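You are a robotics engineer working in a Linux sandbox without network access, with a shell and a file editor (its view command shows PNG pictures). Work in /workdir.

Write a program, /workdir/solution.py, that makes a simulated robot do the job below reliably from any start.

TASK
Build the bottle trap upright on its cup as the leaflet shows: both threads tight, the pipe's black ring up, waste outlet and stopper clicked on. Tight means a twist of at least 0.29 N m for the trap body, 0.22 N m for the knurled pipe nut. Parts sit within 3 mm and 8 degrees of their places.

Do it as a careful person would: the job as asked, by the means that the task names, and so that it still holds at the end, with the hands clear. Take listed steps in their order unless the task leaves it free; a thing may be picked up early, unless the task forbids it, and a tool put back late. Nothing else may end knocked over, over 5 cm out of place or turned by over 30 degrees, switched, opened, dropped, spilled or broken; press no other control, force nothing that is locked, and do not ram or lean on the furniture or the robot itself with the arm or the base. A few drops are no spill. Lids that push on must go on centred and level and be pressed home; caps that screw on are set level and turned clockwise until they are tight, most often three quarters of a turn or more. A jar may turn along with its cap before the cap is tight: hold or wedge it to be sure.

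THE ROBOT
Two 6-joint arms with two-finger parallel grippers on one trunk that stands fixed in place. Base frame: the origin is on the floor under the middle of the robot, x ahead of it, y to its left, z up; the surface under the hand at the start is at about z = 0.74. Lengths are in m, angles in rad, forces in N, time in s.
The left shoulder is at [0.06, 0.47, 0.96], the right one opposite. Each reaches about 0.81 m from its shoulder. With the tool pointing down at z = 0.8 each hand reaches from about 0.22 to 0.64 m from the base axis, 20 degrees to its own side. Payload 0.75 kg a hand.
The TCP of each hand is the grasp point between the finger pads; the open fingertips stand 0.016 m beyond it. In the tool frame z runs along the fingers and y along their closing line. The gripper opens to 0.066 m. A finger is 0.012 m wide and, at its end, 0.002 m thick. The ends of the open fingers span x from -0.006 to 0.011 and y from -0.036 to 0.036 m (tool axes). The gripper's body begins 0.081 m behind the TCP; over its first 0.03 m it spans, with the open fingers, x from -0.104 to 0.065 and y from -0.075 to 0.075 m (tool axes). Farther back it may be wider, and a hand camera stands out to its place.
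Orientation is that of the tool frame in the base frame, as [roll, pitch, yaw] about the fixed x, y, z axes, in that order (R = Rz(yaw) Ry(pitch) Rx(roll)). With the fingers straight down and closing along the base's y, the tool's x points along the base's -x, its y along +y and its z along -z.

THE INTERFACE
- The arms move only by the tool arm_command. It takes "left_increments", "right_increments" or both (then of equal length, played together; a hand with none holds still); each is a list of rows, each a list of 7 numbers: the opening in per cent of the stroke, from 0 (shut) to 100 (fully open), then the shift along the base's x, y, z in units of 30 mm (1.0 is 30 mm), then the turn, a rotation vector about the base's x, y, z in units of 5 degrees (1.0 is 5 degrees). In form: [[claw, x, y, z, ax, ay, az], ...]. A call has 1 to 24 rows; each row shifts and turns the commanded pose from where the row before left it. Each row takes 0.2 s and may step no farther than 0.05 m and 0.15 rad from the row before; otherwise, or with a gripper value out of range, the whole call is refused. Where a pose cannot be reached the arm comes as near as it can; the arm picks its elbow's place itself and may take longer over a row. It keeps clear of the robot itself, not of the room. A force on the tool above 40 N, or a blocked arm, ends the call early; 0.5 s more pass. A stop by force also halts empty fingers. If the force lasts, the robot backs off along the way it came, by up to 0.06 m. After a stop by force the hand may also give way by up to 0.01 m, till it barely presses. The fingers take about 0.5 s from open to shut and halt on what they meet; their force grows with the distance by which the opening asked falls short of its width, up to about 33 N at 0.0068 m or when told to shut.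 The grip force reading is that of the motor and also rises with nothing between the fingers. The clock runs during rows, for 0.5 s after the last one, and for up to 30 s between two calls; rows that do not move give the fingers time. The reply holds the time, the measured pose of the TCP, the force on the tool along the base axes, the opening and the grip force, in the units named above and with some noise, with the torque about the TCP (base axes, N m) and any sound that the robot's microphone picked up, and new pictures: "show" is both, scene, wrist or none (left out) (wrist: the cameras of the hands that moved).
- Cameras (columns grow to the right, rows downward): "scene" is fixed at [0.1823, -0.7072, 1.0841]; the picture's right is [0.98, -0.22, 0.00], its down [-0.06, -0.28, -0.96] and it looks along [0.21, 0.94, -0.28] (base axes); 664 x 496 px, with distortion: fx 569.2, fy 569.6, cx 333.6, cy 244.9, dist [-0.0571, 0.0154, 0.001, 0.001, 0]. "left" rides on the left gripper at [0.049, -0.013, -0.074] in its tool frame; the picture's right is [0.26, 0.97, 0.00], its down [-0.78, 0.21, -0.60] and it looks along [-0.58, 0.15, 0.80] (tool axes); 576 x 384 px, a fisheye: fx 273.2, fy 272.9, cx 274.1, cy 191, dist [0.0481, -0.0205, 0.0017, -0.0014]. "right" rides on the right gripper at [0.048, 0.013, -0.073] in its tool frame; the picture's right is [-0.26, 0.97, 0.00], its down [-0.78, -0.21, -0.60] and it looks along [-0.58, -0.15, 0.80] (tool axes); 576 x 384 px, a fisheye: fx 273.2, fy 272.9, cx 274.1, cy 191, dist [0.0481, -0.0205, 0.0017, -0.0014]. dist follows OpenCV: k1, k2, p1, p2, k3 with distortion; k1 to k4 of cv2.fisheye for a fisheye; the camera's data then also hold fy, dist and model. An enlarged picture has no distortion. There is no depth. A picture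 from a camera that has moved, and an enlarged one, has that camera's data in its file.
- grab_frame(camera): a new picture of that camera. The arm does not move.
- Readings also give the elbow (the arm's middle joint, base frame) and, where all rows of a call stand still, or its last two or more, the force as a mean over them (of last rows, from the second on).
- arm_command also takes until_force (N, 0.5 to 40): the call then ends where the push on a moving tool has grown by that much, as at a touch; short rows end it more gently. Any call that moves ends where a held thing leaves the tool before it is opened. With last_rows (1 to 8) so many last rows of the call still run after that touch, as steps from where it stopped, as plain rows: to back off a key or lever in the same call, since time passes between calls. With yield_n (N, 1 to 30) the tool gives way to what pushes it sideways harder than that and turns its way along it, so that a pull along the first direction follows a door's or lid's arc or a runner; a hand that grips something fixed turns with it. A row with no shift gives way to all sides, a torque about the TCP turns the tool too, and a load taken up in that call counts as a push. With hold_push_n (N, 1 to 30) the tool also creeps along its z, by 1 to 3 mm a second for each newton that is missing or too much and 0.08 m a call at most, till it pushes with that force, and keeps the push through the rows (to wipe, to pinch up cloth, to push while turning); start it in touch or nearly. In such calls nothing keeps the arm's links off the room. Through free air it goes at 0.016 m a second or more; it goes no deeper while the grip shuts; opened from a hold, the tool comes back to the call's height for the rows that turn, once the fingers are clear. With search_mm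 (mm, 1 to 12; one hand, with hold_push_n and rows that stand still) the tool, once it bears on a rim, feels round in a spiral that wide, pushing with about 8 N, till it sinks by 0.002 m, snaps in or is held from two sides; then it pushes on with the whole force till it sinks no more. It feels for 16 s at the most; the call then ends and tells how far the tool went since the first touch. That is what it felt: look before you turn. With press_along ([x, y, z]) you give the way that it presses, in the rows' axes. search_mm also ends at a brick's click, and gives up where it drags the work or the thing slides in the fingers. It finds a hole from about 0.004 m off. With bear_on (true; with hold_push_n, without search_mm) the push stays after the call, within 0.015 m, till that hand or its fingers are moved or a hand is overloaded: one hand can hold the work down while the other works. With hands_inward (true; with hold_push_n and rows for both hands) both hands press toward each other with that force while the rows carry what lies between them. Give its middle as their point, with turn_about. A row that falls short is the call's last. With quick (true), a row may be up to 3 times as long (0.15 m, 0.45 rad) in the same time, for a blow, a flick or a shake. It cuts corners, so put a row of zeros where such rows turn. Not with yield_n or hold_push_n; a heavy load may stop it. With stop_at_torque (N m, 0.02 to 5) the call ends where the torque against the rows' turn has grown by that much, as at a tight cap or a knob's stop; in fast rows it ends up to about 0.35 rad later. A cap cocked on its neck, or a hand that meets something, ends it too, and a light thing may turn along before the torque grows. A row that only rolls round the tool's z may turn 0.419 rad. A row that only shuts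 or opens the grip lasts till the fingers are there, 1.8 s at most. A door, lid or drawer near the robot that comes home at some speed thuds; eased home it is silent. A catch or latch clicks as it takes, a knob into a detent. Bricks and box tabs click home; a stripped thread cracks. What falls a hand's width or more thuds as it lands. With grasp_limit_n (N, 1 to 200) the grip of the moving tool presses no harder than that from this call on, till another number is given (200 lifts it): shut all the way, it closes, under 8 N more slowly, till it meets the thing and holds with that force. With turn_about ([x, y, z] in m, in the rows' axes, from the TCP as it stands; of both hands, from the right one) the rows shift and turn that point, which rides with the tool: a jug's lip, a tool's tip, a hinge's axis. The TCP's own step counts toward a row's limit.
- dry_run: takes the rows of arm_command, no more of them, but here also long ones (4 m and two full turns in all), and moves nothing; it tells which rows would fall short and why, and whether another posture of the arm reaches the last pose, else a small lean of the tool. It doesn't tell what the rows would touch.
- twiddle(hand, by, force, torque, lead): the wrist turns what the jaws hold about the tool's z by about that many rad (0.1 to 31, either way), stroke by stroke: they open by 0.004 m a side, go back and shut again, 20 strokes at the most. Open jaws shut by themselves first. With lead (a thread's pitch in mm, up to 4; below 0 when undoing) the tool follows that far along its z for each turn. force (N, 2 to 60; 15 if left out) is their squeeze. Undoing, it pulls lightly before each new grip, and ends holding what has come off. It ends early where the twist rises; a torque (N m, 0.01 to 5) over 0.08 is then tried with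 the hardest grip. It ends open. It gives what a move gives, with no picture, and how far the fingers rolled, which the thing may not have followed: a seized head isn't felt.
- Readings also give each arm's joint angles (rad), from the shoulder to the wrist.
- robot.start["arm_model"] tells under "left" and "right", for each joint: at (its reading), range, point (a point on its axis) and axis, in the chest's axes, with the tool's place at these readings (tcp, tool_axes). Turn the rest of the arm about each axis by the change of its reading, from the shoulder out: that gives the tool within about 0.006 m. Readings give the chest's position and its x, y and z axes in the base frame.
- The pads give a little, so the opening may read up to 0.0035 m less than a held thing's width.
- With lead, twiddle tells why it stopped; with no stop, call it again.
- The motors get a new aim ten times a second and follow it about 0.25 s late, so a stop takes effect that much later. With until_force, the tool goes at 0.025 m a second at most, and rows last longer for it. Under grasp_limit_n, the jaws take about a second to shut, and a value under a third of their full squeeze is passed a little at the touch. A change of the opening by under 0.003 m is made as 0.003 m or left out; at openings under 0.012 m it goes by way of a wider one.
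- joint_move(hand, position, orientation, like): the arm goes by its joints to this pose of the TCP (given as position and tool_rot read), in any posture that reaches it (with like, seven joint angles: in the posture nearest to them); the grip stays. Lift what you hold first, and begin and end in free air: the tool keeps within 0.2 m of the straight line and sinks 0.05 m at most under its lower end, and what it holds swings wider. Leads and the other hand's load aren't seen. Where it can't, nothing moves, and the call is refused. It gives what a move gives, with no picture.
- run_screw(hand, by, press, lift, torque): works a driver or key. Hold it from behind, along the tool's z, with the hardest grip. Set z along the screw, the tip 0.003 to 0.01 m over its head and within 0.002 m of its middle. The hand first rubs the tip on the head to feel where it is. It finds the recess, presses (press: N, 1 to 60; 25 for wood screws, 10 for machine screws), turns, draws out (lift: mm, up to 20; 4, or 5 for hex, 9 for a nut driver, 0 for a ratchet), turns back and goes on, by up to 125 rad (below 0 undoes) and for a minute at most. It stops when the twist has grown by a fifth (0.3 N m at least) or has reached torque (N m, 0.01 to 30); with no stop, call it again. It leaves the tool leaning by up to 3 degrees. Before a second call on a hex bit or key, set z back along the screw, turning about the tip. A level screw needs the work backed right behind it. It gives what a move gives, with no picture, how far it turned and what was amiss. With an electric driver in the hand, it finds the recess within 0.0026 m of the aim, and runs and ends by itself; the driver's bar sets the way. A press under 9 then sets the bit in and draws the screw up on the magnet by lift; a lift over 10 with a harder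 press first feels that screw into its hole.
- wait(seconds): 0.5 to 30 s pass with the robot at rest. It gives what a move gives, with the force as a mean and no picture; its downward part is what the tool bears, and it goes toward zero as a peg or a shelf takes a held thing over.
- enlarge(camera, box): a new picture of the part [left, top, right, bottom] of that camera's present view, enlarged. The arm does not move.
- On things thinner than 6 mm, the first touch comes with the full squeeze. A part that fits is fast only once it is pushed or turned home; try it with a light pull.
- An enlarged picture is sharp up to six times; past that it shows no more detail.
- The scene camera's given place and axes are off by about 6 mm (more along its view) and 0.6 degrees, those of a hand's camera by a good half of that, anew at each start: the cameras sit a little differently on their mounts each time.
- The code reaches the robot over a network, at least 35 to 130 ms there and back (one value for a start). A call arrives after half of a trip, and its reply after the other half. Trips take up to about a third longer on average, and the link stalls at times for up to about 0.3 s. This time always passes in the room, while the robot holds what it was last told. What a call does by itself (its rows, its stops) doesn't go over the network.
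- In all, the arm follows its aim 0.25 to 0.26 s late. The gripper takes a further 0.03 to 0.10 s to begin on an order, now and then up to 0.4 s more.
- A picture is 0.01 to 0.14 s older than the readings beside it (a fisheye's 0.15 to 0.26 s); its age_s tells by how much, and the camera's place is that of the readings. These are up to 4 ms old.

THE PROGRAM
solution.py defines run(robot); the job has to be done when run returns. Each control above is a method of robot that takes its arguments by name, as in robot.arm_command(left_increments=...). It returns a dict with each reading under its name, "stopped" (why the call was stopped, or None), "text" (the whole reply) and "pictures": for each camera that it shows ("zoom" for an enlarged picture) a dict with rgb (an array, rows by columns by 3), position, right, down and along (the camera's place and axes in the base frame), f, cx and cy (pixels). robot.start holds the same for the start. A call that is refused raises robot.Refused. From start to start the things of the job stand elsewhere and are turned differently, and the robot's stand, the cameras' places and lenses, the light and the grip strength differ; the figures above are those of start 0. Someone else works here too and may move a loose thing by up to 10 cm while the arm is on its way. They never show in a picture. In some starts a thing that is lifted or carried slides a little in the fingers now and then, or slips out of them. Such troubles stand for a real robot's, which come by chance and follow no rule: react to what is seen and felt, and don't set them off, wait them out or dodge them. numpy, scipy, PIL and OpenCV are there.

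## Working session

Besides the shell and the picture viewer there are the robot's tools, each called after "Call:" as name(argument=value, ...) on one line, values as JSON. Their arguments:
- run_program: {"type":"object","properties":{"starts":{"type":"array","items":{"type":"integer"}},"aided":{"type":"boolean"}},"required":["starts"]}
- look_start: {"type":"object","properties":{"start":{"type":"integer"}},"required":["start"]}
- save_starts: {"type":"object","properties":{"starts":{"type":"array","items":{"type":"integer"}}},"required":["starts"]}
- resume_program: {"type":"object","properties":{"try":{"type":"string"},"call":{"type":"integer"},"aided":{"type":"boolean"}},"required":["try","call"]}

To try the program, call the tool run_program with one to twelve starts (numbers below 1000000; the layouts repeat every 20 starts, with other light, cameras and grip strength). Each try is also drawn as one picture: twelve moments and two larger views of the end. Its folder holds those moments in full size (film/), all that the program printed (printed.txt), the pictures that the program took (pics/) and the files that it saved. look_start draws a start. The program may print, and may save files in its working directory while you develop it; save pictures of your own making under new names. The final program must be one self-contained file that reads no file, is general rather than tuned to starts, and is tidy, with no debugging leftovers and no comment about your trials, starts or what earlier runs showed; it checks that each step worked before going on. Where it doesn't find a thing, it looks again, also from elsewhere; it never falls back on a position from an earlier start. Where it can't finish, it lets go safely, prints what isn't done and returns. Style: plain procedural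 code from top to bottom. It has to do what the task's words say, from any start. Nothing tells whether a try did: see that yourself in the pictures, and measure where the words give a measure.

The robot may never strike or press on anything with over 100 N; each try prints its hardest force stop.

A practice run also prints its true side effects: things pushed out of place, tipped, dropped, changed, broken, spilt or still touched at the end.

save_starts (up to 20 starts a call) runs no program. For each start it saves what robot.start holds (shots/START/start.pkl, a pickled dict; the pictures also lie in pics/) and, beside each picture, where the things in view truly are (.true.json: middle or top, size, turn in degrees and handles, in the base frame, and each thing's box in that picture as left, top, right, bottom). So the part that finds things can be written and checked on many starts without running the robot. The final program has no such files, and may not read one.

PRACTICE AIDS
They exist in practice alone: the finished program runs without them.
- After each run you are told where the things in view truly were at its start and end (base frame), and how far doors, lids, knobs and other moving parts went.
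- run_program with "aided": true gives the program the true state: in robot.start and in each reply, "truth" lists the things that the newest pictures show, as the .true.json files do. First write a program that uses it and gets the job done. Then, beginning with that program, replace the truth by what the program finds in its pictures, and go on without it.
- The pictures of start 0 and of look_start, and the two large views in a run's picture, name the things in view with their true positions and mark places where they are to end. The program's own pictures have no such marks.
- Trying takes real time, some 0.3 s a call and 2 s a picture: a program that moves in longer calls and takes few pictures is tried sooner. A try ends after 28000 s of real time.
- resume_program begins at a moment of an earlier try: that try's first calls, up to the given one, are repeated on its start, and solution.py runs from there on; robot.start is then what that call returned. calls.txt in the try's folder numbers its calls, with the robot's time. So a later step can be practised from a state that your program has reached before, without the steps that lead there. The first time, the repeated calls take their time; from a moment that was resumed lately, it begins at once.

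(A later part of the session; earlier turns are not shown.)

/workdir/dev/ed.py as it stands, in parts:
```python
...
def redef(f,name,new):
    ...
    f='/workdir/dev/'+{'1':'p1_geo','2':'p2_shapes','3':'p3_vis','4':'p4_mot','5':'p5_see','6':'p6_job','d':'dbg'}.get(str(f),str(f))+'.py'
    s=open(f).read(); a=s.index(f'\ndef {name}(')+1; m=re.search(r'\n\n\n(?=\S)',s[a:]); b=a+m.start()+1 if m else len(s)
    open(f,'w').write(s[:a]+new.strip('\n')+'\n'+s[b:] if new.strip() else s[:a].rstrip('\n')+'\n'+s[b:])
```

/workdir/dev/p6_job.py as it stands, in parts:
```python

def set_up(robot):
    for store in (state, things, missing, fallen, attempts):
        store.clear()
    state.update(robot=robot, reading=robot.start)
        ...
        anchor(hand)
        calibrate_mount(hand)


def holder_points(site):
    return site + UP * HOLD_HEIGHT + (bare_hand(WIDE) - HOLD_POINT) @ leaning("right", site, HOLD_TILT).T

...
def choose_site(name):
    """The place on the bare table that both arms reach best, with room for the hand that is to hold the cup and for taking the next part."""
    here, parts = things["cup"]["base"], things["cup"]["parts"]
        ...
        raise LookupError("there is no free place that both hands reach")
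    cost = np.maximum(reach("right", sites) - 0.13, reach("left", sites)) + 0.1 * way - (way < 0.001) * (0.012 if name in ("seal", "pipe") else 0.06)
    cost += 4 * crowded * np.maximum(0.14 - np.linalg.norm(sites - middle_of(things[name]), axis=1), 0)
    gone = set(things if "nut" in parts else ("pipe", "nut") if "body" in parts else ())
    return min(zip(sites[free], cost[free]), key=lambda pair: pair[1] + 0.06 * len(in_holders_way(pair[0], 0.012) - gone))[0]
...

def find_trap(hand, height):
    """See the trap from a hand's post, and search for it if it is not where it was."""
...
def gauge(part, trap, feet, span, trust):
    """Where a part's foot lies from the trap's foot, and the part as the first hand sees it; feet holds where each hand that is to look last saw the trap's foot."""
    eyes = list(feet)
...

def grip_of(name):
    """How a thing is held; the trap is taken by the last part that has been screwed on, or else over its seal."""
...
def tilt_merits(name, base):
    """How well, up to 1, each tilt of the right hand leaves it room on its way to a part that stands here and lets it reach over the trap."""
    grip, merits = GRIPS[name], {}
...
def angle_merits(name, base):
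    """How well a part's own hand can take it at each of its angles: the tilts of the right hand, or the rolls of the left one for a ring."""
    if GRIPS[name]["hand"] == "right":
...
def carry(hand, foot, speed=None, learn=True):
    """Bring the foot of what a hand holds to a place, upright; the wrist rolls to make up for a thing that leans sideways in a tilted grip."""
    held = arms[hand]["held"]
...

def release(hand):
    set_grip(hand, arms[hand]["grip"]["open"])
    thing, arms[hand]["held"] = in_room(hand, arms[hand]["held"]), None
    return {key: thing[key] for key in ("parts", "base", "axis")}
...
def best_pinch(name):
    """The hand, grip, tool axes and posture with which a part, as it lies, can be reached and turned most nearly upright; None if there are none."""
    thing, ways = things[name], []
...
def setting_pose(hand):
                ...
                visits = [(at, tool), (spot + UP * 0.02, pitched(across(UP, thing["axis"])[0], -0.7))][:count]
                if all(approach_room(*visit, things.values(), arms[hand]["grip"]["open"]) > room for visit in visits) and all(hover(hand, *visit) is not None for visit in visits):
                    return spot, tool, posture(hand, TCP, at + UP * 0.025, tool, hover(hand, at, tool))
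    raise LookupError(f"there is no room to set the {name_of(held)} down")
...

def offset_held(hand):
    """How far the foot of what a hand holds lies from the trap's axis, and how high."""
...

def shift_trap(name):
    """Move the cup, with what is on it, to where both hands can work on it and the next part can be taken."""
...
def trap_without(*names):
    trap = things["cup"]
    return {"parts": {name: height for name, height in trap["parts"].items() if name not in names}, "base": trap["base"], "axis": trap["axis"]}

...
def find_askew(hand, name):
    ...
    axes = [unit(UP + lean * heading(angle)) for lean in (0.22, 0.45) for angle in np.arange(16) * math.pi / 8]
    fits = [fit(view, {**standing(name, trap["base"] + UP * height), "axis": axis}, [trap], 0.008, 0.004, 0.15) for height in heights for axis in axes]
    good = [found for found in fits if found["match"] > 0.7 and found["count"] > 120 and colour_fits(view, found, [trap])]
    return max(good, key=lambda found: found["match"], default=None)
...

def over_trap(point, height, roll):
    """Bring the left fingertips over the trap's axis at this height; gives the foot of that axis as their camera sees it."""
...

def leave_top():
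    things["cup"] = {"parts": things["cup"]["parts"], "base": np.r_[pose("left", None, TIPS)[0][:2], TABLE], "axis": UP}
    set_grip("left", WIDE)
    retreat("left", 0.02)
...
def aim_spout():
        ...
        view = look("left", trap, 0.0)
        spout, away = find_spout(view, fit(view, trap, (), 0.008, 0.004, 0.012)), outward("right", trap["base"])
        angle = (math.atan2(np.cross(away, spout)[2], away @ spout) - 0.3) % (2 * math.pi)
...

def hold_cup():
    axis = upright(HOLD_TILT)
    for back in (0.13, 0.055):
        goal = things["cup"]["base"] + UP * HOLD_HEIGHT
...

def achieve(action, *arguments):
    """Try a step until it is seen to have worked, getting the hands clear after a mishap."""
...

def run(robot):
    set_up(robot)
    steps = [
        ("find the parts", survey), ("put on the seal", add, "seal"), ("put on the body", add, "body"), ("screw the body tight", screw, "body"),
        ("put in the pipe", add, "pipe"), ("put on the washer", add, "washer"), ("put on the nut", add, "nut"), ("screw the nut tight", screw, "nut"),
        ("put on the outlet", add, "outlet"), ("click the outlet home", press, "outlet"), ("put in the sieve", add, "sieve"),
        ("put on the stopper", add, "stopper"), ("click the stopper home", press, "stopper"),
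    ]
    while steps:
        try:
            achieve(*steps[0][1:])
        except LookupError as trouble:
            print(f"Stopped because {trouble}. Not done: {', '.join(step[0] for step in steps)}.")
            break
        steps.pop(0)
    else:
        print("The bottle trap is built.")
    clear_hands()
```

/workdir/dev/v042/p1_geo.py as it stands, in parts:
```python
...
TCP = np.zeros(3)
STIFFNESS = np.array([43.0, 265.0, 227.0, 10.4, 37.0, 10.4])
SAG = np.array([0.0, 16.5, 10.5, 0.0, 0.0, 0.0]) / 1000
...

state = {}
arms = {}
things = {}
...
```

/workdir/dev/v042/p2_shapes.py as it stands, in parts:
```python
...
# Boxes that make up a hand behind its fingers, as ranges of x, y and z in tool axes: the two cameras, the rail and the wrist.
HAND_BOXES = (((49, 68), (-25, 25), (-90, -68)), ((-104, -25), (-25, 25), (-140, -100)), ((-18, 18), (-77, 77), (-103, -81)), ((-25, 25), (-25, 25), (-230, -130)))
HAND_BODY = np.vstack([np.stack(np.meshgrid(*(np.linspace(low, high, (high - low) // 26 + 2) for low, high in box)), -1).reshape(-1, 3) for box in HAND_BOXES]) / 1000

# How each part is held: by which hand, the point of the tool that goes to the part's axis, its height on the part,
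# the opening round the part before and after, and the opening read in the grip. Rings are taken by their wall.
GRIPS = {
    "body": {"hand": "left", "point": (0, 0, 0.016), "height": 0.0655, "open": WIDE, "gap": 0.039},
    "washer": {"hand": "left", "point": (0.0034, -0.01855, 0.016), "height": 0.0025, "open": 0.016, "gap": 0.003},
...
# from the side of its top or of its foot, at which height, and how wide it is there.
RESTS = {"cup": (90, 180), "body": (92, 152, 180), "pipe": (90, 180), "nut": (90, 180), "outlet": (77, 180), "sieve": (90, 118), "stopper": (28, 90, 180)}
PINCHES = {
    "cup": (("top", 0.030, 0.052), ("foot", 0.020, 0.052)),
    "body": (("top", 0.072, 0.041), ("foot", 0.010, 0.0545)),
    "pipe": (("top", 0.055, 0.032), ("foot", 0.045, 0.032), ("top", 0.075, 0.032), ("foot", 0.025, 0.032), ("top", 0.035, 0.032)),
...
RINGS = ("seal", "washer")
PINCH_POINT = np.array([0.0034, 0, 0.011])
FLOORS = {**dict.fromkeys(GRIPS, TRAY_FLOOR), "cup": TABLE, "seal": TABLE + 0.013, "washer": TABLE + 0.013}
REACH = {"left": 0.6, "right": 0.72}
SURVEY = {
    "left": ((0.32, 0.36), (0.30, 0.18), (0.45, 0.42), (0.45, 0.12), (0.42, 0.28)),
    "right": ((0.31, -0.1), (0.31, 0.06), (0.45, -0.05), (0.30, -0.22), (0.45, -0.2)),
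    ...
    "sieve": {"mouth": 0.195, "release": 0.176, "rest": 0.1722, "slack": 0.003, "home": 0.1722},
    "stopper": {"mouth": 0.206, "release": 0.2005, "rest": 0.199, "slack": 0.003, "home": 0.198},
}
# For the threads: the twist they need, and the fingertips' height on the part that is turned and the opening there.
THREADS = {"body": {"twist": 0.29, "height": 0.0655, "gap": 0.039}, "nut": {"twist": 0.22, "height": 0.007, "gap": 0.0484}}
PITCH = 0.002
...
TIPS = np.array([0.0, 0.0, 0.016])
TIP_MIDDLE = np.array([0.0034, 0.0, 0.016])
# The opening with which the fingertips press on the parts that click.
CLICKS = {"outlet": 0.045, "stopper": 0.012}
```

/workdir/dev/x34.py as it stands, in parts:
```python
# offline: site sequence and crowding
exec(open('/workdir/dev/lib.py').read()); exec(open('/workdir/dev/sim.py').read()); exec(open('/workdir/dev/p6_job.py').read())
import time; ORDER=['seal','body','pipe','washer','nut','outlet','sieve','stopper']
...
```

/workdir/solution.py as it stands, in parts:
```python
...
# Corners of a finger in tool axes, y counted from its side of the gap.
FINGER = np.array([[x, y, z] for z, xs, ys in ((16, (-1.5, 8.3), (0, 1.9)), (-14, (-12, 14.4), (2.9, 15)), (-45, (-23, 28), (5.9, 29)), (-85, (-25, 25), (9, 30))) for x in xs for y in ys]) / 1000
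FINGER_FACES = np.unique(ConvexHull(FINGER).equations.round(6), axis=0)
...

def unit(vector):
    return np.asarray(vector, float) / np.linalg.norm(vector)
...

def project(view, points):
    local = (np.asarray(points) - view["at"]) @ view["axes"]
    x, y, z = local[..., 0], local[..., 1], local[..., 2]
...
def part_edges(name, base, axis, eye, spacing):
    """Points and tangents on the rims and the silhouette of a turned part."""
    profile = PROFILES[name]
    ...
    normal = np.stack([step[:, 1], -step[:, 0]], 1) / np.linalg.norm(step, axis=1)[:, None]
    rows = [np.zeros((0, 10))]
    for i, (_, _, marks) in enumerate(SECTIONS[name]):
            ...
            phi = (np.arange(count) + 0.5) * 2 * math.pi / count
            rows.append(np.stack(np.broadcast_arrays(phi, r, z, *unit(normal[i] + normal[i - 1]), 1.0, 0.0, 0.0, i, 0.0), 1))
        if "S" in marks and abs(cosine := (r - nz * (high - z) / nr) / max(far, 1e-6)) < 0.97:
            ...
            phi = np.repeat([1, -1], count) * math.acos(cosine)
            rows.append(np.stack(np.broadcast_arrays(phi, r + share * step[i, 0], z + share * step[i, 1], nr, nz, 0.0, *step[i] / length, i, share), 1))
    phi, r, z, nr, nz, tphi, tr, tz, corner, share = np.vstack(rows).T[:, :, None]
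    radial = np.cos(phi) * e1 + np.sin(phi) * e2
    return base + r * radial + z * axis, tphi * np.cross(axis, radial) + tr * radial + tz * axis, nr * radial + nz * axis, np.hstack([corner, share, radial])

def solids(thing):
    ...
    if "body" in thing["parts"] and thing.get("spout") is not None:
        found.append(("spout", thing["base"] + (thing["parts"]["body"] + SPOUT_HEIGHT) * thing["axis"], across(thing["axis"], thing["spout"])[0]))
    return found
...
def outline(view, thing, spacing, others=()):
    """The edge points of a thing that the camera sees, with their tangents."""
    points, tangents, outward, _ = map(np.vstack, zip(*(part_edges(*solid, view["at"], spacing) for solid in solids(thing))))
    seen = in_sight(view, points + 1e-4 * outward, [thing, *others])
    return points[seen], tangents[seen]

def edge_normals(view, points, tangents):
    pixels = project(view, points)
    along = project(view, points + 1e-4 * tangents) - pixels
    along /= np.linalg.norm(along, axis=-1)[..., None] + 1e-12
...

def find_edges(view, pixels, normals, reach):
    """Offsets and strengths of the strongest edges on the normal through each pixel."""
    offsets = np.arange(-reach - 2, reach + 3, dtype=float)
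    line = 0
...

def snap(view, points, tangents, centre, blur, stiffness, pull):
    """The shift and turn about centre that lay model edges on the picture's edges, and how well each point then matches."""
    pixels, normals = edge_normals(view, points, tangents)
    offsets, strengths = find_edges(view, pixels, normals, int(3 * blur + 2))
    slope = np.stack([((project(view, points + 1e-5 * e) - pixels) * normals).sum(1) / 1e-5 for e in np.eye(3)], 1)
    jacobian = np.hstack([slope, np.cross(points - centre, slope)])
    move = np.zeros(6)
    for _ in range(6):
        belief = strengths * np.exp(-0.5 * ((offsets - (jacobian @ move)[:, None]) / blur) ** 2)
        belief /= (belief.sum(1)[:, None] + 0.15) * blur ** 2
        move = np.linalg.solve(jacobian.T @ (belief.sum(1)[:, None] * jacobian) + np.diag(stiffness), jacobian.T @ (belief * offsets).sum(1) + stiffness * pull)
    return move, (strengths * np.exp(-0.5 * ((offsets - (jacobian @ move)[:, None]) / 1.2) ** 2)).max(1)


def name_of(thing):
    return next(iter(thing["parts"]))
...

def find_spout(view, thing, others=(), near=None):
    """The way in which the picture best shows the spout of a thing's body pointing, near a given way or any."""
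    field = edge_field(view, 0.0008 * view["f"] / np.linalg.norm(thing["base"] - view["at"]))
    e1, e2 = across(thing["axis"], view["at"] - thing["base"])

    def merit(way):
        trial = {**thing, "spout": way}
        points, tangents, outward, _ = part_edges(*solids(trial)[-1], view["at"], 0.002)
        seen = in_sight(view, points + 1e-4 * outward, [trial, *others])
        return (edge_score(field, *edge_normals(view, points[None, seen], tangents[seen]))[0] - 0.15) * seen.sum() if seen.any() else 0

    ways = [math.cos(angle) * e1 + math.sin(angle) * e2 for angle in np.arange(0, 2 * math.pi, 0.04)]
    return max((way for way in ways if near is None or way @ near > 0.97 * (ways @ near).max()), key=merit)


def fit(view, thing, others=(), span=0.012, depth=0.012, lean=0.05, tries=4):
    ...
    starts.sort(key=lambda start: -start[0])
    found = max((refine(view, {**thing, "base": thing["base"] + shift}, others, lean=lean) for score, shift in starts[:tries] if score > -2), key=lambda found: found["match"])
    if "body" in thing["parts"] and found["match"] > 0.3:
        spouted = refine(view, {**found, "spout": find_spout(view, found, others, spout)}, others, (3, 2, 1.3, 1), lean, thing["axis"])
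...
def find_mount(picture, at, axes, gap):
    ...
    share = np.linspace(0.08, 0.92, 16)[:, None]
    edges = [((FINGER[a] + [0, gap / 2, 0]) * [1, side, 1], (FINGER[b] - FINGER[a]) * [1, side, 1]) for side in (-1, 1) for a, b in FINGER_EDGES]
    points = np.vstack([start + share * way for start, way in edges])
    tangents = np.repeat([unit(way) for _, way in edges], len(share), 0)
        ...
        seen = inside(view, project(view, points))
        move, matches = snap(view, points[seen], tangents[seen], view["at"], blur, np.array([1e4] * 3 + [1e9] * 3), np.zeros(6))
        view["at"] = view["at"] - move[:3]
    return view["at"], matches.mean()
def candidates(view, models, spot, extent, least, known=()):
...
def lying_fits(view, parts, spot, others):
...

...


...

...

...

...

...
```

```bash
cd /workdir; mkdir -p dev/v043; cp dev/p?_*.py dev/v043/; cat > /tmp/ed14.py <<'EOF'
exec(open('/workdir/dev/ed.py').read())
import re,textwrap
# ---- part 1
s=open('/workdir/dev/p1_geo.py').read()
s='''"""Build the bottle trap upright on its cup, in the order of the leaflet.

The parts are found by fitting their turned outlines to the pictures of the hand cameras, and the sightings also
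calibrate the arms. Each part is centred over the trap by both cameras before it is lowered, and looked at again
once it is let go. The threads are run down by the left hand and tightened by the wrist's torque while the right
hand holds the cup. The outlet and the stopper are pressed until they are heard to click. A part that slips or has
been moved is searched for, stood up if need be, and put on anew.

A thing is a dict of "parts" (the height of each part's foot along the thing's axis), "base" and "axis".
A step raises RuntimeError where it is worth another attempt, and LookupError where it is not.
"""

'''+s
s=s.replace('''STIFFNESS =''','''
# The joints' stiffness in N m per rad, first guesses of their sag and friction in rad, and the scatter of a landing.
STIFFNESS =''').replace('''state = {}
''','''# What is known so far: the robot and its last reply, the arms, the things on the table and their sightings, the things
# that are being searched for, the names of those that may have fallen over, and how often each choice has been tried.
state = {}
''')
open('/workdir/dev/p1_geo.py','w').write(s)
# ---- part 2
s=open('/workdir/dev/p2_shapes.py').read(); out=[]
for l in s.split('\n'):
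    m=re.match(r'    ("\w+"): \[(\(.*"\))\],$',l)
    if m and len(l)>136:
        items=re.findall(r'\([^()]*\)',m.group(2)); rows=['']
        for it in items:
            if len(rows[-1])+len(it)>118: rows.append('')
            rows[-1]+=it+', '
        out+=[f'    {m.group(1)}: [']+['        '+r.rstrip() for r in rows]+['    ],']
    else: out.append(l)
open('/workdir/dev/p2_shapes.py','w').write('\n'.join(out))
sub(2,'''HAND_BOXES = (((49, 68), (-25, 25), (-90, -68)), ((-104, -25), (-25, 25), (-140, -100)), ((-18, 18), (-77, 77), (-103, -81)), ((-25, 25), (-25, 25), (-230, -130)))
HAND_BODY = np.vstack([np.stack(np.meshgrid(*(np.linspace(low, high, (high - low) // 26 + 2) for low, high in box)), -1).reshape(-1, 3) for box in HAND_BOXES]) / 1000''',
'''HAND_BOXES = (
    ((49, 68), (-25, 25), (-90, -68)), ((-104, -25), (-25, 25), (-140, -100)),
    ((-18, 18), (-77, 77), (-103, -81)), ((-25, 25), (-25, 25), (-230, -130)),
)
HAND_BODY = np.vstack([
    np.stack(np.meshgrid(*(np.linspace(low, high, (high - low) // 26 + 2) for low, high in box)), -1).reshape(-1, 3) for box in HAND_BOXES
]) / 1000''')
sub(2,'''RESTS = {"cup": (90, 180), "body": (92, 152, 180), "pipe": (90, 180), "nut": (90, 180), "outlet": (77, 180), "sieve": (90, 118), "stopper": (28, 90, 180)}''',
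'''RESTS = {
    "cup": (90, 180), "body": (92, 152, 180), "pipe": (90, 180), "nut": (90, 180),
    "outlet": (77, 180), "sieve": (90, 118), "stopper": (28, 90, 180),
}''')
sub(2,'''PINCH_POINT = np.array([0.0034, 0, 0.011])
FLOORS''','''PINCH_POINT = np.array([0.0034, 0, 0.011])

# The heights at which the parts stand at first, how far each arm works from its shoulder, the spots of the table
# round which each hand looks for things, and where it waits.
FLOORS''')
sub(2,'''"home": 0.198},
}
# For''','''"home": 0.198},
}

# For''')
sub(2,'''TIP_MIDDLE = np.array([0.0034, 0.0, 0.016])
''','''TIP_MIDDLE = np.array([0.0034, 0.0, 0.016])

''')
# ---- part 3
sub(3,'''FINGER = np.array([[x, y, z] for z, xs, ys in ((16, (-1.5, 8.3), (0, 1.9)), (-14, (-12, 14.4), (2.9, 15)), (-45, (-23, 28), (5.9, 29)), (-85, (-25, 25), (9, 30))) for x in xs for y in ys]) / 1000''',
'''FINGER_CUTS = ((16, (-1.5, 8.3), (0, 1.9)), (-14, (-12, 14.4), (2.9, 15)), (-45, (-23, 28), (5.9, 29)), (-85, (-25, 25), (9, 30)))
FINGER = np.array([[x, y, z] for z, xs, ys in FINGER_CUTS for x in xs for y in ys]) / 1000''')
sub(3,'''def unit(vector):''','''# Geometry


def unit(vector):''')
sub(3,'''def project(view, points):
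''','''def circle(axis, hint, angles):
    """The directions square to an axis at some angles round it, counted from a hint."""
    e1, e2 = across(axis, hint)
    return np.cos(angles)[:, None] * e1 + np.sin(angles)[:, None] * e2


# Fitting outlines to pictures


def project(view, points):
    """The pixels at which some points show in a view."""
''')
sub(3,'''    """Points and tangents on the rims and the silhouette of a turned part."""''','''    """Points on the rims and the silhouette of a turned part, with their tangents and the normals of its skin."""''')
sub(3,'np.zeros((0, 10))','np.zeros((0, 8))')
sub(3,'1.0, 0.0, 0.0, i, 0.0), 1))','1.0, 0.0, 0.0), 1))')
sub(3,'*step[i] / length, i, share), 1))','*step[i] / length), 1))')
sub(3,'''            rows.append(np.stack(np.broadcast_arrays(phi, r + share * step[i, 0], z + share * step[i, 1], nr, nz, 0.0, *step[i] / length), 1))''',
'''            radii, heights = (profile[i] + share[:, None] * step[i]).T
            rows.append(np.stack(np.broadcast_arrays(phi, radii, heights, nr, nz, 0.0, *step[i] / length), 1))''')
sub(3,'tphi, tr, tz, corner, share = ','tphi, tr, tz = ')
sub(3,', nr * radial + nz * axis, np.hstack([corner, share, radial])',', nr * radial + nz * axis')
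sub(3,'''        found.append(("spout", thing["base"] + (thing["parts"]["body"] + SPOUT_HEIGHT) * thing["axis"], across(thing["axis"], thing["spout"])[0]))''',
'''        root = thing["base"] + (thing["parts"]["body"] + SPOUT_HEIGHT) * thing["axis"]
        found.append(("spout", root, across(thing["axis"], thing["spout"])[0]))''')
sub(3,'''    points, tangents, outward, _ = map(np.vstack, zip(*(part_edges(*solid, view["at"], spacing) for solid in solids(thing))))
    seen = in_sight(view, points + 1e-4 * outward, [thing, *others])''','''    points, tangents, normals = map(np.vstack, zip(*(part_edges(*solid, view["at"], spacing) for solid in solids(thing))))
    seen = in_sight(view, points + 1e-4 * normals, [thing, *others])''')
sub(3,'''def edge_normals(view, points, tangents):
''','''def edge_normals(view, points, tangents):
    """The pixels of some edge points, and the edge's normal in the picture at each."""
''')
sub(3,'def find_edges(view, pixels, normals, reach):','def find_edges(view, pixels, normals, extent):')
sub(3,'np.arange(-reach - 2, reach + 3, dtype=float)','np.arange(-extent - 2, extent + 3, dtype=float)')
redef(3,'snap','''
def snap(view, points, tangents, centre, blur, stiffness, pull):
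    """The shift and turn about centre that lay model edges on the picture's edges, and how well each point then matches."""
    pixels, normals = edge_normals(view, points, tangents)
    offsets, strengths = find_edges(view, pixels, normals, int(3 * blur + 2))
    slope = np.stack([((project(view, points + 1e-5 * e) - pixels) * normals).sum(1) / 1e-5 for e in np.eye(3)], 1)
    jacobian = np.hstack([slope, np.cross(points - centre, slope)])
    step = np.zeros(6)
    for _ in range(6):
        belief = strengths * np.exp(-0.5 * ((offsets - (jacobian @ step)[:, None]) / blur) ** 2)
        belief /= (belief.sum(1)[:, None] + 0.15) * blur ** 2
        weight = jacobian.T @ (belief.sum(1)[:, None] * jacobian) + np.diag(stiffness)
        step = np.linalg.solve(weight, jacobian.T @ (belief * offsets).sum(1) + stiffness * pull)
    return step, (strengths * np.exp(-0.5 * ((offsets - (jacobian @ step)[:, None]) / 1.2) ** 2)).max(1)
''')
redef(3,'refine','''
def refine(view, thing, others=(), blurs=(5, 3, 2, 1.3, 1, 1), lean=0.05, likely_axis=None):
    """A thing moved onto the picture's edges in ever finer steps, its axis kept within about lean of the likely one."""
    thing, likely_axis = dict(thing), thing["axis"] if likely_axis is None else likely_axis
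    stiffness = np.array([1e4, 1e4, 1e4, *[10 / lean ** 2] * 3])
    for blur in blurs:
        points, tangents = outline(view, thing, 0.001, others)
        thing["count"] = len(points)
        if len(points) < 30:
            return {**thing, "match": 0.0}
        centre = points.mean(0)
        step, matches = snap(view, points, tangents, centre, blur, stiffness, np.r_[0, 0, 0, np.cross(thing["axis"], likely_axis)])
        thing["base"], thing["axis"] = centre + step[:3] + turn(step[3:]) @ (thing["base"] - centre), turn(step[3:]) @ thing["axis"]
    return {**thing, "match": matches.mean(), "all round": np.average(matches, weights=balance(*edge_normals(view, points, tangents)))}
''')
redef(3,'find_spout','''
def find_spout(view, thing, others=(), near=None):
    """The way in which the picture best shows the spout of a thing's body pointing, near a given way or any."""
    field = edge_field(view, 0.0008 * view["f"] / np.linalg.norm(thing["base"] - view["at"]))

    def merit(way):
        trial = {**thing, "spout": way}
        points, tangents, normals = part_edges(*solids(trial)[-1], view["at"], 0.002)
        seen = in_sight(view, points + 1e-4 * normals, [trial, *others])
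        return (edge_score(field, *edge_normals(view, points[None, seen], tangents[seen]))[0] - 0.15) * seen.sum() if seen.any() else 0

    ways = circle(thing["axis"], view["at"] - thing["base"], np.arange(0, 2 * math.pi, 0.04))
    return max((way for way in ways if near is None or way @ near > 0.97 * (ways @ near).max()), key=merit)
''')
sub(3,'''    found = max((refine(view, {**thing, "base": thing["base"] + shift}, others, lean=lean) for score, shift in starts[:tries] if score > -2), key=lambda found: found["match"])
''','''    fits = [refine(view, {**thing, "base": thing["base"] + shift}, others, lean=lean) for score, shift in starts[:tries] if score > -2]
    found = max(fits, key=lambda found: found["match"])
''')
sub(3,'''    edges = [((FINGER[a] + [0, gap / 2, 0]) * [1, side, 1], (FINGER[b] - FINGER[a]) * [1, side, 1]) for side in (-1, 1) for a, b in FINGER_EDGES]
''','''    fingers = [(FINGER + [0, gap / 2, 0]) * [1, side, 1] for side in (-1, 1)]
    edges = [(finger[a], finger[b] - finger[a]) for finger in fingers for a, b in FINGER_EDGES]
''')
sub(3,'''        move, matches = snap(view, points[seen], tangents[seen], view["at"], blur, np.array([1e4] * 3 + [1e9] * 3), np.zeros(6))
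        view["at"] = view["at"] - move[:3]''','''        step, matches = snap(view, points[seen], tangents[seen], view["at"], blur, np.array([1e4] * 3 + [1e9] * 3), np.zeros(6))
        view["at"] = view["at"] - step[:3]''')
sub(3,'''"""The models, shifted over the table round a spot to where their outlines match the picture outside some known clouds of points, the best first."""''',
'''"""The models, shifted round a spot to where they match the picture outside some known clouds of points, the best first."""''')
sub(3,'''"""Fits of a thing that has fallen near a spot, from the poses in which it rests by itself and those in which it may lean on something."""''',
'''"""Fits of a thing that has fallen near a spot, from the poses in which it rests by itself or may lean on something."""''')
sub(3,'''    e1, e2 = across(thing["axis"], view["at"] - thing["base"])
    points = np.array([thing["base"] + (r * (math.cos(angle) * e1 + math.sin(angle) * e2) + z * thing["axis"]) / 1000 for r, z in circles for angle in np.arange(0, 6.28, 0.1)])
''','''    ways = circle(thing["axis"], view["at"] - thing["base"], np.arange(0, 6.28, 0.1))
    points = np.vstack([thing["base"] + (r * ways + z * thing["axis"]) / 1000 for r, z in circles])
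''')
sub(3,'''    return {"black": green < 0.55 * np.percentile(view["rgb"][..., 1], 80), "blue": blue > 1.1 * red, "green": green > 1.08 * max(red, blue)}[colour]''',
'''    bright = np.percentile(view["rgb"][..., 1], 80)
    return {"black": green < 0.55 * bright, "blue": blue > 1.1 * red, "green": green > 1.08 * max(red, blue)}[colour]''')
sub(3,'''        scores = sum(edge_score(field, project(view, middles[:, None] + points), edge_normals(view, middles.mean(0) + points, tangents)[1]) for view, field in zip(views, fields))
''','''        scores = sum(
            edge_score(field, project(view, middles[:, None] + points), edge_normals(view, middles.mean(0) + points, tangents)[1])
            for view, field in zip(views, fields)
        )
''')
# ---- part 4
sub(4,'''def call(name, **arguments):
''','''# Moving the arms


def call(name, **arguments):
    """Use a control of the robot, keep its readings and listen for a click."""
''')
sub(4,'''def set_up_arm(hand):
''','''def set_up_arm(hand):
    """Take over the robot's model of an arm, without its fixed third joint, and of the hand's camera."""
''')
sub(4,'''    tcp, tool, _ = forward(hand, q)
    try:
        call("joint_move", hand=hand, position=tcp.tolist(), orientation=Rotation.from_matrix(tool).as_euler("xyz").tolist(), like=np.insert(q, 2, 0).tolist())
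''','''    tcp, tool, _ = forward(hand, q)
    angles = Rotation.from_matrix(tool).as_euler("xyz")
    try:
        call("joint_move", hand=hand, position=tcp.tolist(), orientation=angles.tolist(), like=np.insert(q, 2, 0).tolist())
''')
sub(4,'''        travel = np.abs(now - begin)[:5].max()
        arm["doubt"][:6, :6] += scatter * (0.05 + 4 * travel) + np.eye(6) * (0.006 * travel) ** 2
        arm["doubt"][6:, 6:] += np.eye(6) * (0.002 * travel) ** 2
        terms = lag_terms(hand, now, way)[moved]
        gain = arm["doubt"] @ terms.T @ np.linalg.inv(terms @ arm["doubt"] @ terms.T + scatter[moved][:, moved] + np.eye(moved.sum()) * 0.0007 ** 2)
''','''        length = np.abs(now - begin)[:5].max()
        arm["doubt"][:6, :6] += scatter * (0.05 + 4 * length) + np.eye(6) * (0.006 * length) ** 2
        arm["doubt"][6:, 6:] += np.eye(6) * (0.002 * length) ** 2
        terms, noise = lag_terms(hand, now, way)[moved], scatter[moved][:, moved] + np.eye(moved.sum()) * 0.0007 ** 2
        gain = arm["doubt"] @ terms.T @ np.linalg.inv(terms @ arm["doubt"] @ terms.T + noise)
''')
sub(4,'    swing = Rotation.align','    righting = Rotation.align'); sub(4,'np.linalg.norm(swing)','np.linalg.norm(righting)'); sub(4,'turn(share * swing)','turn(share * righting)')
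sub(4,'''        if (math.hypot(*error[:2]) < within and abs(error[2]) < within_height) or (len(misses) > tries and misses[-1] < 0.003) or len(misses) > tries + 2:
''','''        near = math.hypot(*error[:2]) < within and abs(error[2]) < within_height
        if near or len(misses) > (tries if misses[-1] < 0.003 else tries + 2):
''')
sub(4,'''        e1, e2 = across(axis, UP)
        radius, height = EXTENTS[name]
        points.append([base + z * axis + radius * (math.cos(angle) * e1 + math.sin(angle) * e2) for z in np.linspace(0, height, 4) for angle in np.arange(8) * math.pi / 4])
''','''        radius, height = EXTENTS[name]
        points += [base + z * axis + radius * circle(axis, UP, np.arange(8) * math.pi / 4) for z in np.linspace(0, height, 4)]
''')
sub(4,'''"""Joint angles, near given ones or with the plainest wrist, that put a point of the tool at a goal with these tool axes; None if there are none."""''',
'''"""Joint angles, near given ones or with the plainest wrist, that put a point of the tool at a goal with these axes; or None."""''')
sub(4,'''        if np.linalg.norm(at - goal) < 0.002 and np.linalg.norm(turn_between(axes, tool)) < 0.02 and margin > (0.2 if near is None else 0.04):
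''','''        there = np.linalg.norm(at - goal) < 0.002 and np.linalg.norm(turn_between(axes, tool)) < 0.02
        if there and margin > (0.2 if near is None else 0.04):
''')
# ---- part 5
sub(5,'''def placed(thing, origin, axes):''','''# Finding things


def placed(thing, origin, axes):''')
redef(5,'calibrate_mount','''
def calibrate_mount(hand):
    """Learn where a hand's camera sits from the fingers in its picture."""
    picture = call("enlarge", camera=hand, box=[140, 60, 420, 340])["pictures"]["zoom"]
    eye, match = find_mount(picture, arms[hand]["eye"], arms[hand]["eye_axes"], reading(hand, "finger_gap"))
    if match > 0.7:
        arms[hand]["eye"] = eye
''')
sub(5,'''"""Keep the place of a thing, and learn the arms' offsets from it if it stands; same tells that it has not moved since it was last noted."""''',
'''"""Keep the place of a thing, and learn the arms' offsets from it if it stands; same tells that it has not moved meanwhile."""''')
sub(5,'''    sighting = {
        "hand": hand, "q": joints(hand), "local": local, "point": point, "axis": local["axis"], "mark": mark, "height": FLOORS[name] + height,
        "spread": np.array([0.0003 + 0.005 * distance] * 2 + [(0.0006 if name == "cup" else 0.0015) + 0.008 * distance] + [0.005 if height > 0.03 else 0.01] * 2),
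    }
''','''    aside, up, lean = 0.0003 + 0.005 * distance, (0.0006 if name == "cup" else 0.0015) + 0.008 * distance, 0.005 if height > 0.03 else 0.01
    sighting = {
        "hand": hand, "q": joints(hand), "local": local, "point": point, "axis": local["axis"], "mark": mark,
        "height": FLOORS[name] + height, "spread": np.array([aside, aside, up, lean, lean]),
    }
''')
sub(5,'''"""Search for a thing that is not where it was, first round its last place; if it is not seen standing there, it may have fallen over."""''',
'''"""Search for a thing that is not where it was, first round its last place; if it is not seen standing, it may have fallen over."""''')
sub(5,'''                elif name in things and name != "cup" and count == 1 and in_sight(hand_view(hand, picture), things[name]["base"] + 0.03 * np.eye(3), []).all():
                    see(hand, name, 0.02, 0.03)
''','''                elif name in things and name != "cup" and count == 1:
                    if in_sight(hand_view(hand, picture), things[name]["base"] + 0.03 * np.eye(3), []).all():
                        see(hand, name, 0.02, 0.03)
''')
sub(5,'''    state["trays"] = [
        find_tray([hand_view(hand, *shot) for shot in shots[hand]], np.mean([things[name]["base"] for name in GRIPS if GRIPS[name]["hand"] == hand and name != "cup"], 0))
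        for hand in HANDS
    ]
''','''    loads = {hand: [things[name]["base"] for name in GRIPS if GRIPS[name]["hand"] == hand and name != "cup"] for hand in HANDS}
    state["trays"] = [find_tray([hand_view(hand, *shot) for shot in shots[hand]], np.mean(loads[hand], 0)) for hand in HANDS]
''')
# ---- part 6
s=open('/workdir/dev/p6_job.py').read()
def cut(name):
    global s
    a=s.index(f'\ndef {name}(')+1; m=re.search(r'\n\n\n(?=\S)',s[a:]); b=a+m.end() if m else len(s)
    t=s[a:b]; s=s[:a]+s[b:]; return t.rstrip('\n')+'\n\n\n'
setup=cut('set_up').replace('def set_up(robot):\n','def set_up(robot):\n    """Start afresh with this robot, and calibrate its hand cameras."""\n')
s=s.replace('def run(robot):\n',setup+'def run(robot):\n')
looks=cut('watch')+cut('find_trap')+cut('gauge'); s=s.replace('def shift_trap(name):','# Putting parts on\n\n\n'+looks+'def shift_trap(name):')
rec=cut('offset_held')+cut('recover'); s=s.replace('def achieve(action','# The job\n\n\n'+rec+'def achieve(action')
s=s.replace('def holder_points(site):\n','# Choosing places\n\n\ndef holder_points(site):\n    """Points spread over the hand that holds the cup at a site."""\n')
s=s.replace('def grip_of(name):','# Picking up and setting down\n\n\ndef grip_of(name):').replace('def over_trap(','# Screwing and clicking\n\n\ndef over_trap(')
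open('/workdir/dev/p6_job.py','w').write(s)
sub(6,'''"""The place on the bare table that both arms reach best, with room for the hand that is to hold the cup and for taking the next part."""''',
'''"""The place on the bare table that both arms reach best, with room for holding the cup and for taking the next part."""''')
sub(6,'''    cost = np.maximum(reach("right", sites) - 0.13, reach("left", sites)) + 0.1 * way - (way < 0.001) * (0.012 if name in ("seal", "pipe") else 0.06)
''','''    cost = np.maximum(reach("right", sites) - 0.13, reach("left", sites)) + 0.1 * way
    cost -= (way < 0.001) * (0.012 if name in ("seal", "pipe") else 0.06)
''')
sub(6,'''"""Where a part's foot lies from the trap's foot, and the part as the first hand sees it; feet holds where each hand that is to look last saw the trap's foot."""''',
'''"""Where a part's foot lies from the trap's foot, and the part as the first hand sees it.
    feet holds where each hand that is to look last saw the trap's foot."""''')
sub(6,'''"""How well, up to 1, each tilt of the right hand leaves it room on its way to a part that stands here and lets it reach over the trap."""''',
'''"""How well, up to 1, each tilt of the right hand leaves it room to come to a part that stands here and to reach over the trap."""''')
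sub(6,'''"""How well a part's own hand can take it at each of its angles: the tilts of the right hand, or the rolls of the left one for a ring."""''',
'''"""How well a part's own hand can take it at each angle: the tilts of the right hand, or the rolls of the left one for a ring."""''')
sub(6,'''"""Bring the foot of what a hand holds to a place, upright; the wrist rolls to make up for a thing that leans sideways in a tilted grip."""''',
'''"""Bring the foot of what a hand holds to a place, upright; the wrist rolls against a thing that leans sideways in a tilted grip."""''')
sub(6,'''"""The hand, grip, tool axes and posture with which a part, as it lies, can be reached and turned most nearly upright; None if there are none."""''',
'''"""The hand, grip, tool axes and posture with which a part, as it lies, can be reached and turned most nearly upright; or None."""''')
sub(6,'''                if all(approach_room(*visit, things.values(), arms[hand]["grip"]["open"]) > room for visit in visits) and all(hover(hand, *visit) is not None for visit in visits):
''','''                clear = all(approach_room(*visit, things.values(), arms[hand]["grip"]["open"]) > room for visit in visits)
                if clear and all(hover(hand, *visit) is not None for visit in visits):
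''')
sub(6,'''    return {"parts": {name: height for name, height in trap["parts"].items() if name not in names}, "base": trap["base"], "axis": trap["axis"]}''',
'''    parts = {name: height for name, height in trap["parts"].items() if name not in names}
    return {"parts": parts, "base": trap["base"], "axis": trap["axis"]}''')
sub(6,'''    fits = [fit(view, {**standing(name, trap["base"] + UP * height), "axis": axis}, [trap], 0.008, 0.004, 0.15) for height in heights for axis in axes]
''','''    guesses = [{**standing(name, trap["base"] + UP * height), "axis": axis} for height in heights for axis in axes]
    fits = [fit(view, guess, [trap], 0.008, 0.004, 0.15) for guess in guesses]
''')
sub(6,'''def hold_cup():
''','''def hold_cup():
    """Take the cup from the side with the right hand."""
''')
sub(6,'''def release(hand):
''','''def release(hand):
    """Open a hand; gives the thing that it held, as it was let go."""
''')
sub(6,'''def leave_top():
''','''def leave_top():
    """Let go of the part that was turned, noting where the trap now stands."""
''')
s=open('/workdir/dev/p6_job.py').read(); a=s.index('    steps = [\n'); b=s.index('    ]\n',a)
s=s[:a]+'''    steps = [
        ("find the parts", survey),
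        ("put on the seal", add, "seal"),
        ("put on the body", add, "body"),
        ("screw the body tight", screw, "body"),
        ("put in the pipe", add, "pipe"),
        ("put on the washer", add, "washer"),
        ("put on the nut", add, "nut"),
        ("screw the nut tight", screw, "nut"),
        ("put on the outlet", add, "outlet"),
        ("click the outlet home", press, "outlet"),
        ("put in the sieve", add, "sieve"),
        ("put on the stopper", add, "stopper"),
        ("click the stopper home", press, "stopper"),
'''+s[b:]
open('/workdir/dev/p6_job.py','w').write(s)
EOF
python3 /tmp/ed14.py && dev/mk.sh && python3 dev/unused.py; awk 'length($0)>140{print NR": "length($0)}' solution.py | tr '\n' ' '; wc -l solution.py; cat dev/lib.py; sed -n 1,75p solution.py | cut -c1-150
```

```text
unused run
run no doc
744: 141 2041 solution.py
# dev loader: exec this to get the program's functions plus helpers
import sys,pickle,json,os,glob; sys.path.insert(0,'/workdir/dev')
from sheet import sheet
from param_shapes import SYM,TRUE,FIXED
NAME={v:k for k,v in TRUE.items()}
for f in ('p1_geo','p2_shapes','p3_vis'):
    if os.path.exists(f'/workdir/dev/{f}.py'): exec(open(f'/workdir/dev/{f}.py').read())
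np.set_printoptions(precision=2, suppress=True, linewidth=220)
def nominal(h):
    s=-1 if h=='left' else 1
    return np.array([48.4,12.8*s,-74.1])/1e3,nearest_rotation(np.array([[-0.2555*s,0.9667,0],[-0.776,-0.2055*s,-0.596],[-0.5765,-0.1525*s,0.803]]).T)
def overlay(view,things,sc=1,crop=None):
    im=cv2.resize(view['rgb'][...,::-1].copy(),None,fx=sc,fy=sc,interpolation=cv2.INTER_CUBIC); allp=[]
    for k,t in enumerate(things):
        pts,_=outline(view,t,0.0015,[o for o in things if o is not t]); px=(project(view,pts)+0.5)*sc-0.5; allp.append(px)
        for u,v in px: cv2.circle(im,(int(u*16),int(v*16)),14,[(0,0,255),(0,200,0),(255,0,255)][k%3],-1,cv2.LINE_AA,4)
    if crop and len(px:=np.vstack(allp)):
        c=(px.min(0)+px.max(0))/2; r=int((px.max(0)-px.min(0)).max()/2+12*sc); im=cv2.getRectSubPix(im,(2*r,2*r),(float(c[0]),float(c[1])))
    return im
def pose_of(r,h): return np.array(r[h+'_position']),Rotation.from_euler('xyz',r[h+'_tool_rot']).as_matrix()
def hand_view(pic,r,h,eye):
    p,R=pose_of(r,h); g=r[h+'_finger_gap']
    return make_view(pic,p+R@eye,R@nominal(h)[1],[(p+R[:,1]*s*g/2,R*[1,s,1]) for s in (-1,1)])
"""Build the bottle trap upright on its cup, in the order of the leaflet.

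The parts are found by fitting their turned outlines to the pictures of the hand cameras, and the sightings also
calibrate the arms. Each part is centred over the trap by both cameras before it is lowered, and looked at again
once it is let go. The threads are run down by the left hand and tightened by the wrist's torque while the right
hand holds the cup. The outlet and the stopper are pressed until they are heard to click. A part that slips or has
been moved is searched for, stood up if need be, and put on anew.

A thing is a dict of "parts" (the height of each part's foot along the thing's axis), "base" and "axis".
A step raises RuntimeError where it is worth another attempt, and LookupError where it is not.
"""

import itertools
import math
from collections import Counter

import cv2
import numpy as np
from scipy.spatial import ConvexHull
from scipy.spatial.distance import cdist
from scipy.spatial.transform import Rotation

UP = np.array([0.0, 0.0, 1.0])
HANDS = ("left", "right")
TABLE = 0.74
TRAY_FLOOR = 0.745
TRAY_RIM = 0.751
TRUNK_EDGE = np.array([0.176, 0.835])
WIDE = 0.066
TCP = np.zeros(3)

# The joints' stiffness in N m per rad, first guesses of their sag and friction in rad, and the scatter of a landing.
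STIFFNESS = np.array([43.0, 265.0, 227.0, 10.4, 37.0, 10.4])
SAG = np.array([0.0, 16.5, 10.5, 0.0, 0.0, 0.0]) / 1000
FRICTION = np.array([2.5, 12.6, 7.5, 3.6, 4.3, 1.5]) / 1000
SCATTER = np.array([0.00055] * 3 + [0.0022] * 3)

# What is known so far: the robot and its last reply, the arms, the things on the table and their sightings, the things
# that are being searched for, the names of those that may have fallen over, and how often each choice has been tried.
state = {}
arms = {}
things = {}
sightings = []
missing = {}
fallen = set()
attempts = Counter()

# Half cross-sections of the parts as (radius, height, marks) in mm. R marks a rim that shows as an edge,
# S a face that gives a silhouette.
SECTIONS = {
    "cup": [
        (0, 0, ""), (25.3, 0, ""), (26, 0.8, "RS"), (26, 41.2, ""), (26.9, 41.2, "RS"), (26.9, 44.5, "R"), (22.5, 44.5, "RS"),
        (22.5, 58.9, "R"), (21.5, 60, "R"), (19.4, 60, "R"), (19.4, 40.9, "R"), (21.9, 40.9, ""), (21.9, 4.9, "R"),
        (0, 4.9, ""),
    ],
    "seal": [(23.7, 0, "R"), (26.5, 0, ""), (27.1, 0.4, "RS"), (27.1, 4.8, "R"), (26.6, 5.1, ""), (23.7, 5.1, "R")],
    "washer": [(17.2, 0, "R"), (19.6, 0, ""), (20.1, 0.3, "RS"), (20.1, 5.6, "R"), (19.5, 6.1, ""), (17.2, 6.1, "R")],
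    "body": [
        (23.5, 0, ""), (26.8, 0, ""), (27.3, 0.4, "RS"), (27.3, 16.3, "R"), (25.5, 16.3, "S"), (25.5, 60.2, "R"),
        (23, 62.8, ""), (20.4, 62.8, "RS"), (20.4, 75.3, "R"), (19.6, 76.2, "R"), (17.7, 76.2, "R"), (17.7, 61.8, "R"),
        (21, 61.8, ""), (21, 17, ""), (23.5, 17, ""),
    ],
    "spout": [(13.3, 20, ""), (17.1, 20, "S"), (16.9, 56, "R"), (13.3, 56, "R")],
    "pipe": [
        (12.8, 0, ""), (14.8, 0, ""), (16, 0.9, "RS"), (16, 89.2, "RS"), (16, 94.8, "RS"), (16, 98.8, "R"), (14.8, 100, "R"),
        (12.8, 100, "R"),
    ],
    "nut": [(21.6, 0, "R"), (25, 0, "RS"), (25, 18.6, "R"), (23.6, 20.1, "R"), (16.6, 20.1, "R"), (16.6, 16.7, "R"), (21.6, 16.7, "")],
    "outlet": [
        (17, 0, "R"), (20.1, 0, "R"), (20.5, 0.4, "S"), (20.5, 37.3, "R"), (29, 37.3, "RS"), (29, 38.7, "R"), (27.8, 40, "R"),
        (18.4, 40, "R"), (17.1, 36.9, "R"), (17.1, 17.1, ""), (11.8, 17.1, "R"), (11.8, 14.2, "R"), (17, 14.2, ""),
    ],
    "sieve": [
        (0, 0, ""), (15.3, 0, ""), (16.2, 1.2, "RS"), (16.2, 10.8, "R"), (12.3, 10.8, "R"), (12.3, 2, ""), (4.5, 2, "S"),
        (4.5, 32.8, "R"), (3.5, 33.9, "R"), (0, 33.9, ""),
```

```bash
cd /workdir; sed -n 744p solution.py; cat > dev/x35.py <<'EOF'
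import pickle,cv2,numpy as np,glob,types
def load(d):
    g={}; exec(''.join(open(f).read() for f in sorted(glob.glob(d+'/p[1-6]_*.py'))),g); return g
A,B=load('/workdir/dev/v043'),load('/workdir/dev')
L=pickle.load(open('/workdir/runs/042_start1/log.pkl','rb')); worst=0
for f in L['fits'][::9]:
    v=dict(f['view']); v['rgb']=cv2.imdecode(np.frombuffer(v['rgb'],np.uint8),1); v=A['make_view'](v,v['at'],v['axes'],v['fingers'])
    a,b=[G['fit'](v,f['guess'],f['others'],*f['a'],**f['kw']) for G in (A,B)]
    worst=max(worst,np.abs(a['base']-b['base']).max(),abs(a['match']-b['match'])); assert A['colour_fits'](v,a)==B['colour_fits'](v,b)
print(len(L['fits'])//9,worst, all((A['PROFILES'][k]==B['PROFILES'][k]).all() for k in A['PROFILES']), A['SECTIONS']==B['SECTIONS'], (A['HAND_BODY']==B['HAND_BODY']).all())
EOF
python3 dev/x35.py
```

```text
        q = solve(hand, np.r_[q[:5], first_roll + share * spin], point, axis, at + share * (goal - at), turn(share * righting) @ tool @ axis)
33 0 True True True
```

```bash
cd /workdir; cat > /tmp/ed15.py <<'EOF'
exec(open('/workdir/dev/ed.py').read())
sub(4,'''        q = solve(hand, np.r_[q[:5], first_roll + share * spin], point, axis, at + share * (goal - at), turn(share * righting) @ tool @ axis)
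''','''        place, lean = at + share * (goal - at), turn(share * righting) @ tool @ axis
        q = solve(hand, np.r_[q[:5], first_roll + share * spin], point, axis, place, lean)
''')
EOF
python3 /tmp/ed15.py; mkdir -p dev/v044; cp dev/p?_*.py dev/v044/; dev/mk.sh dev/dbg.py
```

```text
(no output)
```

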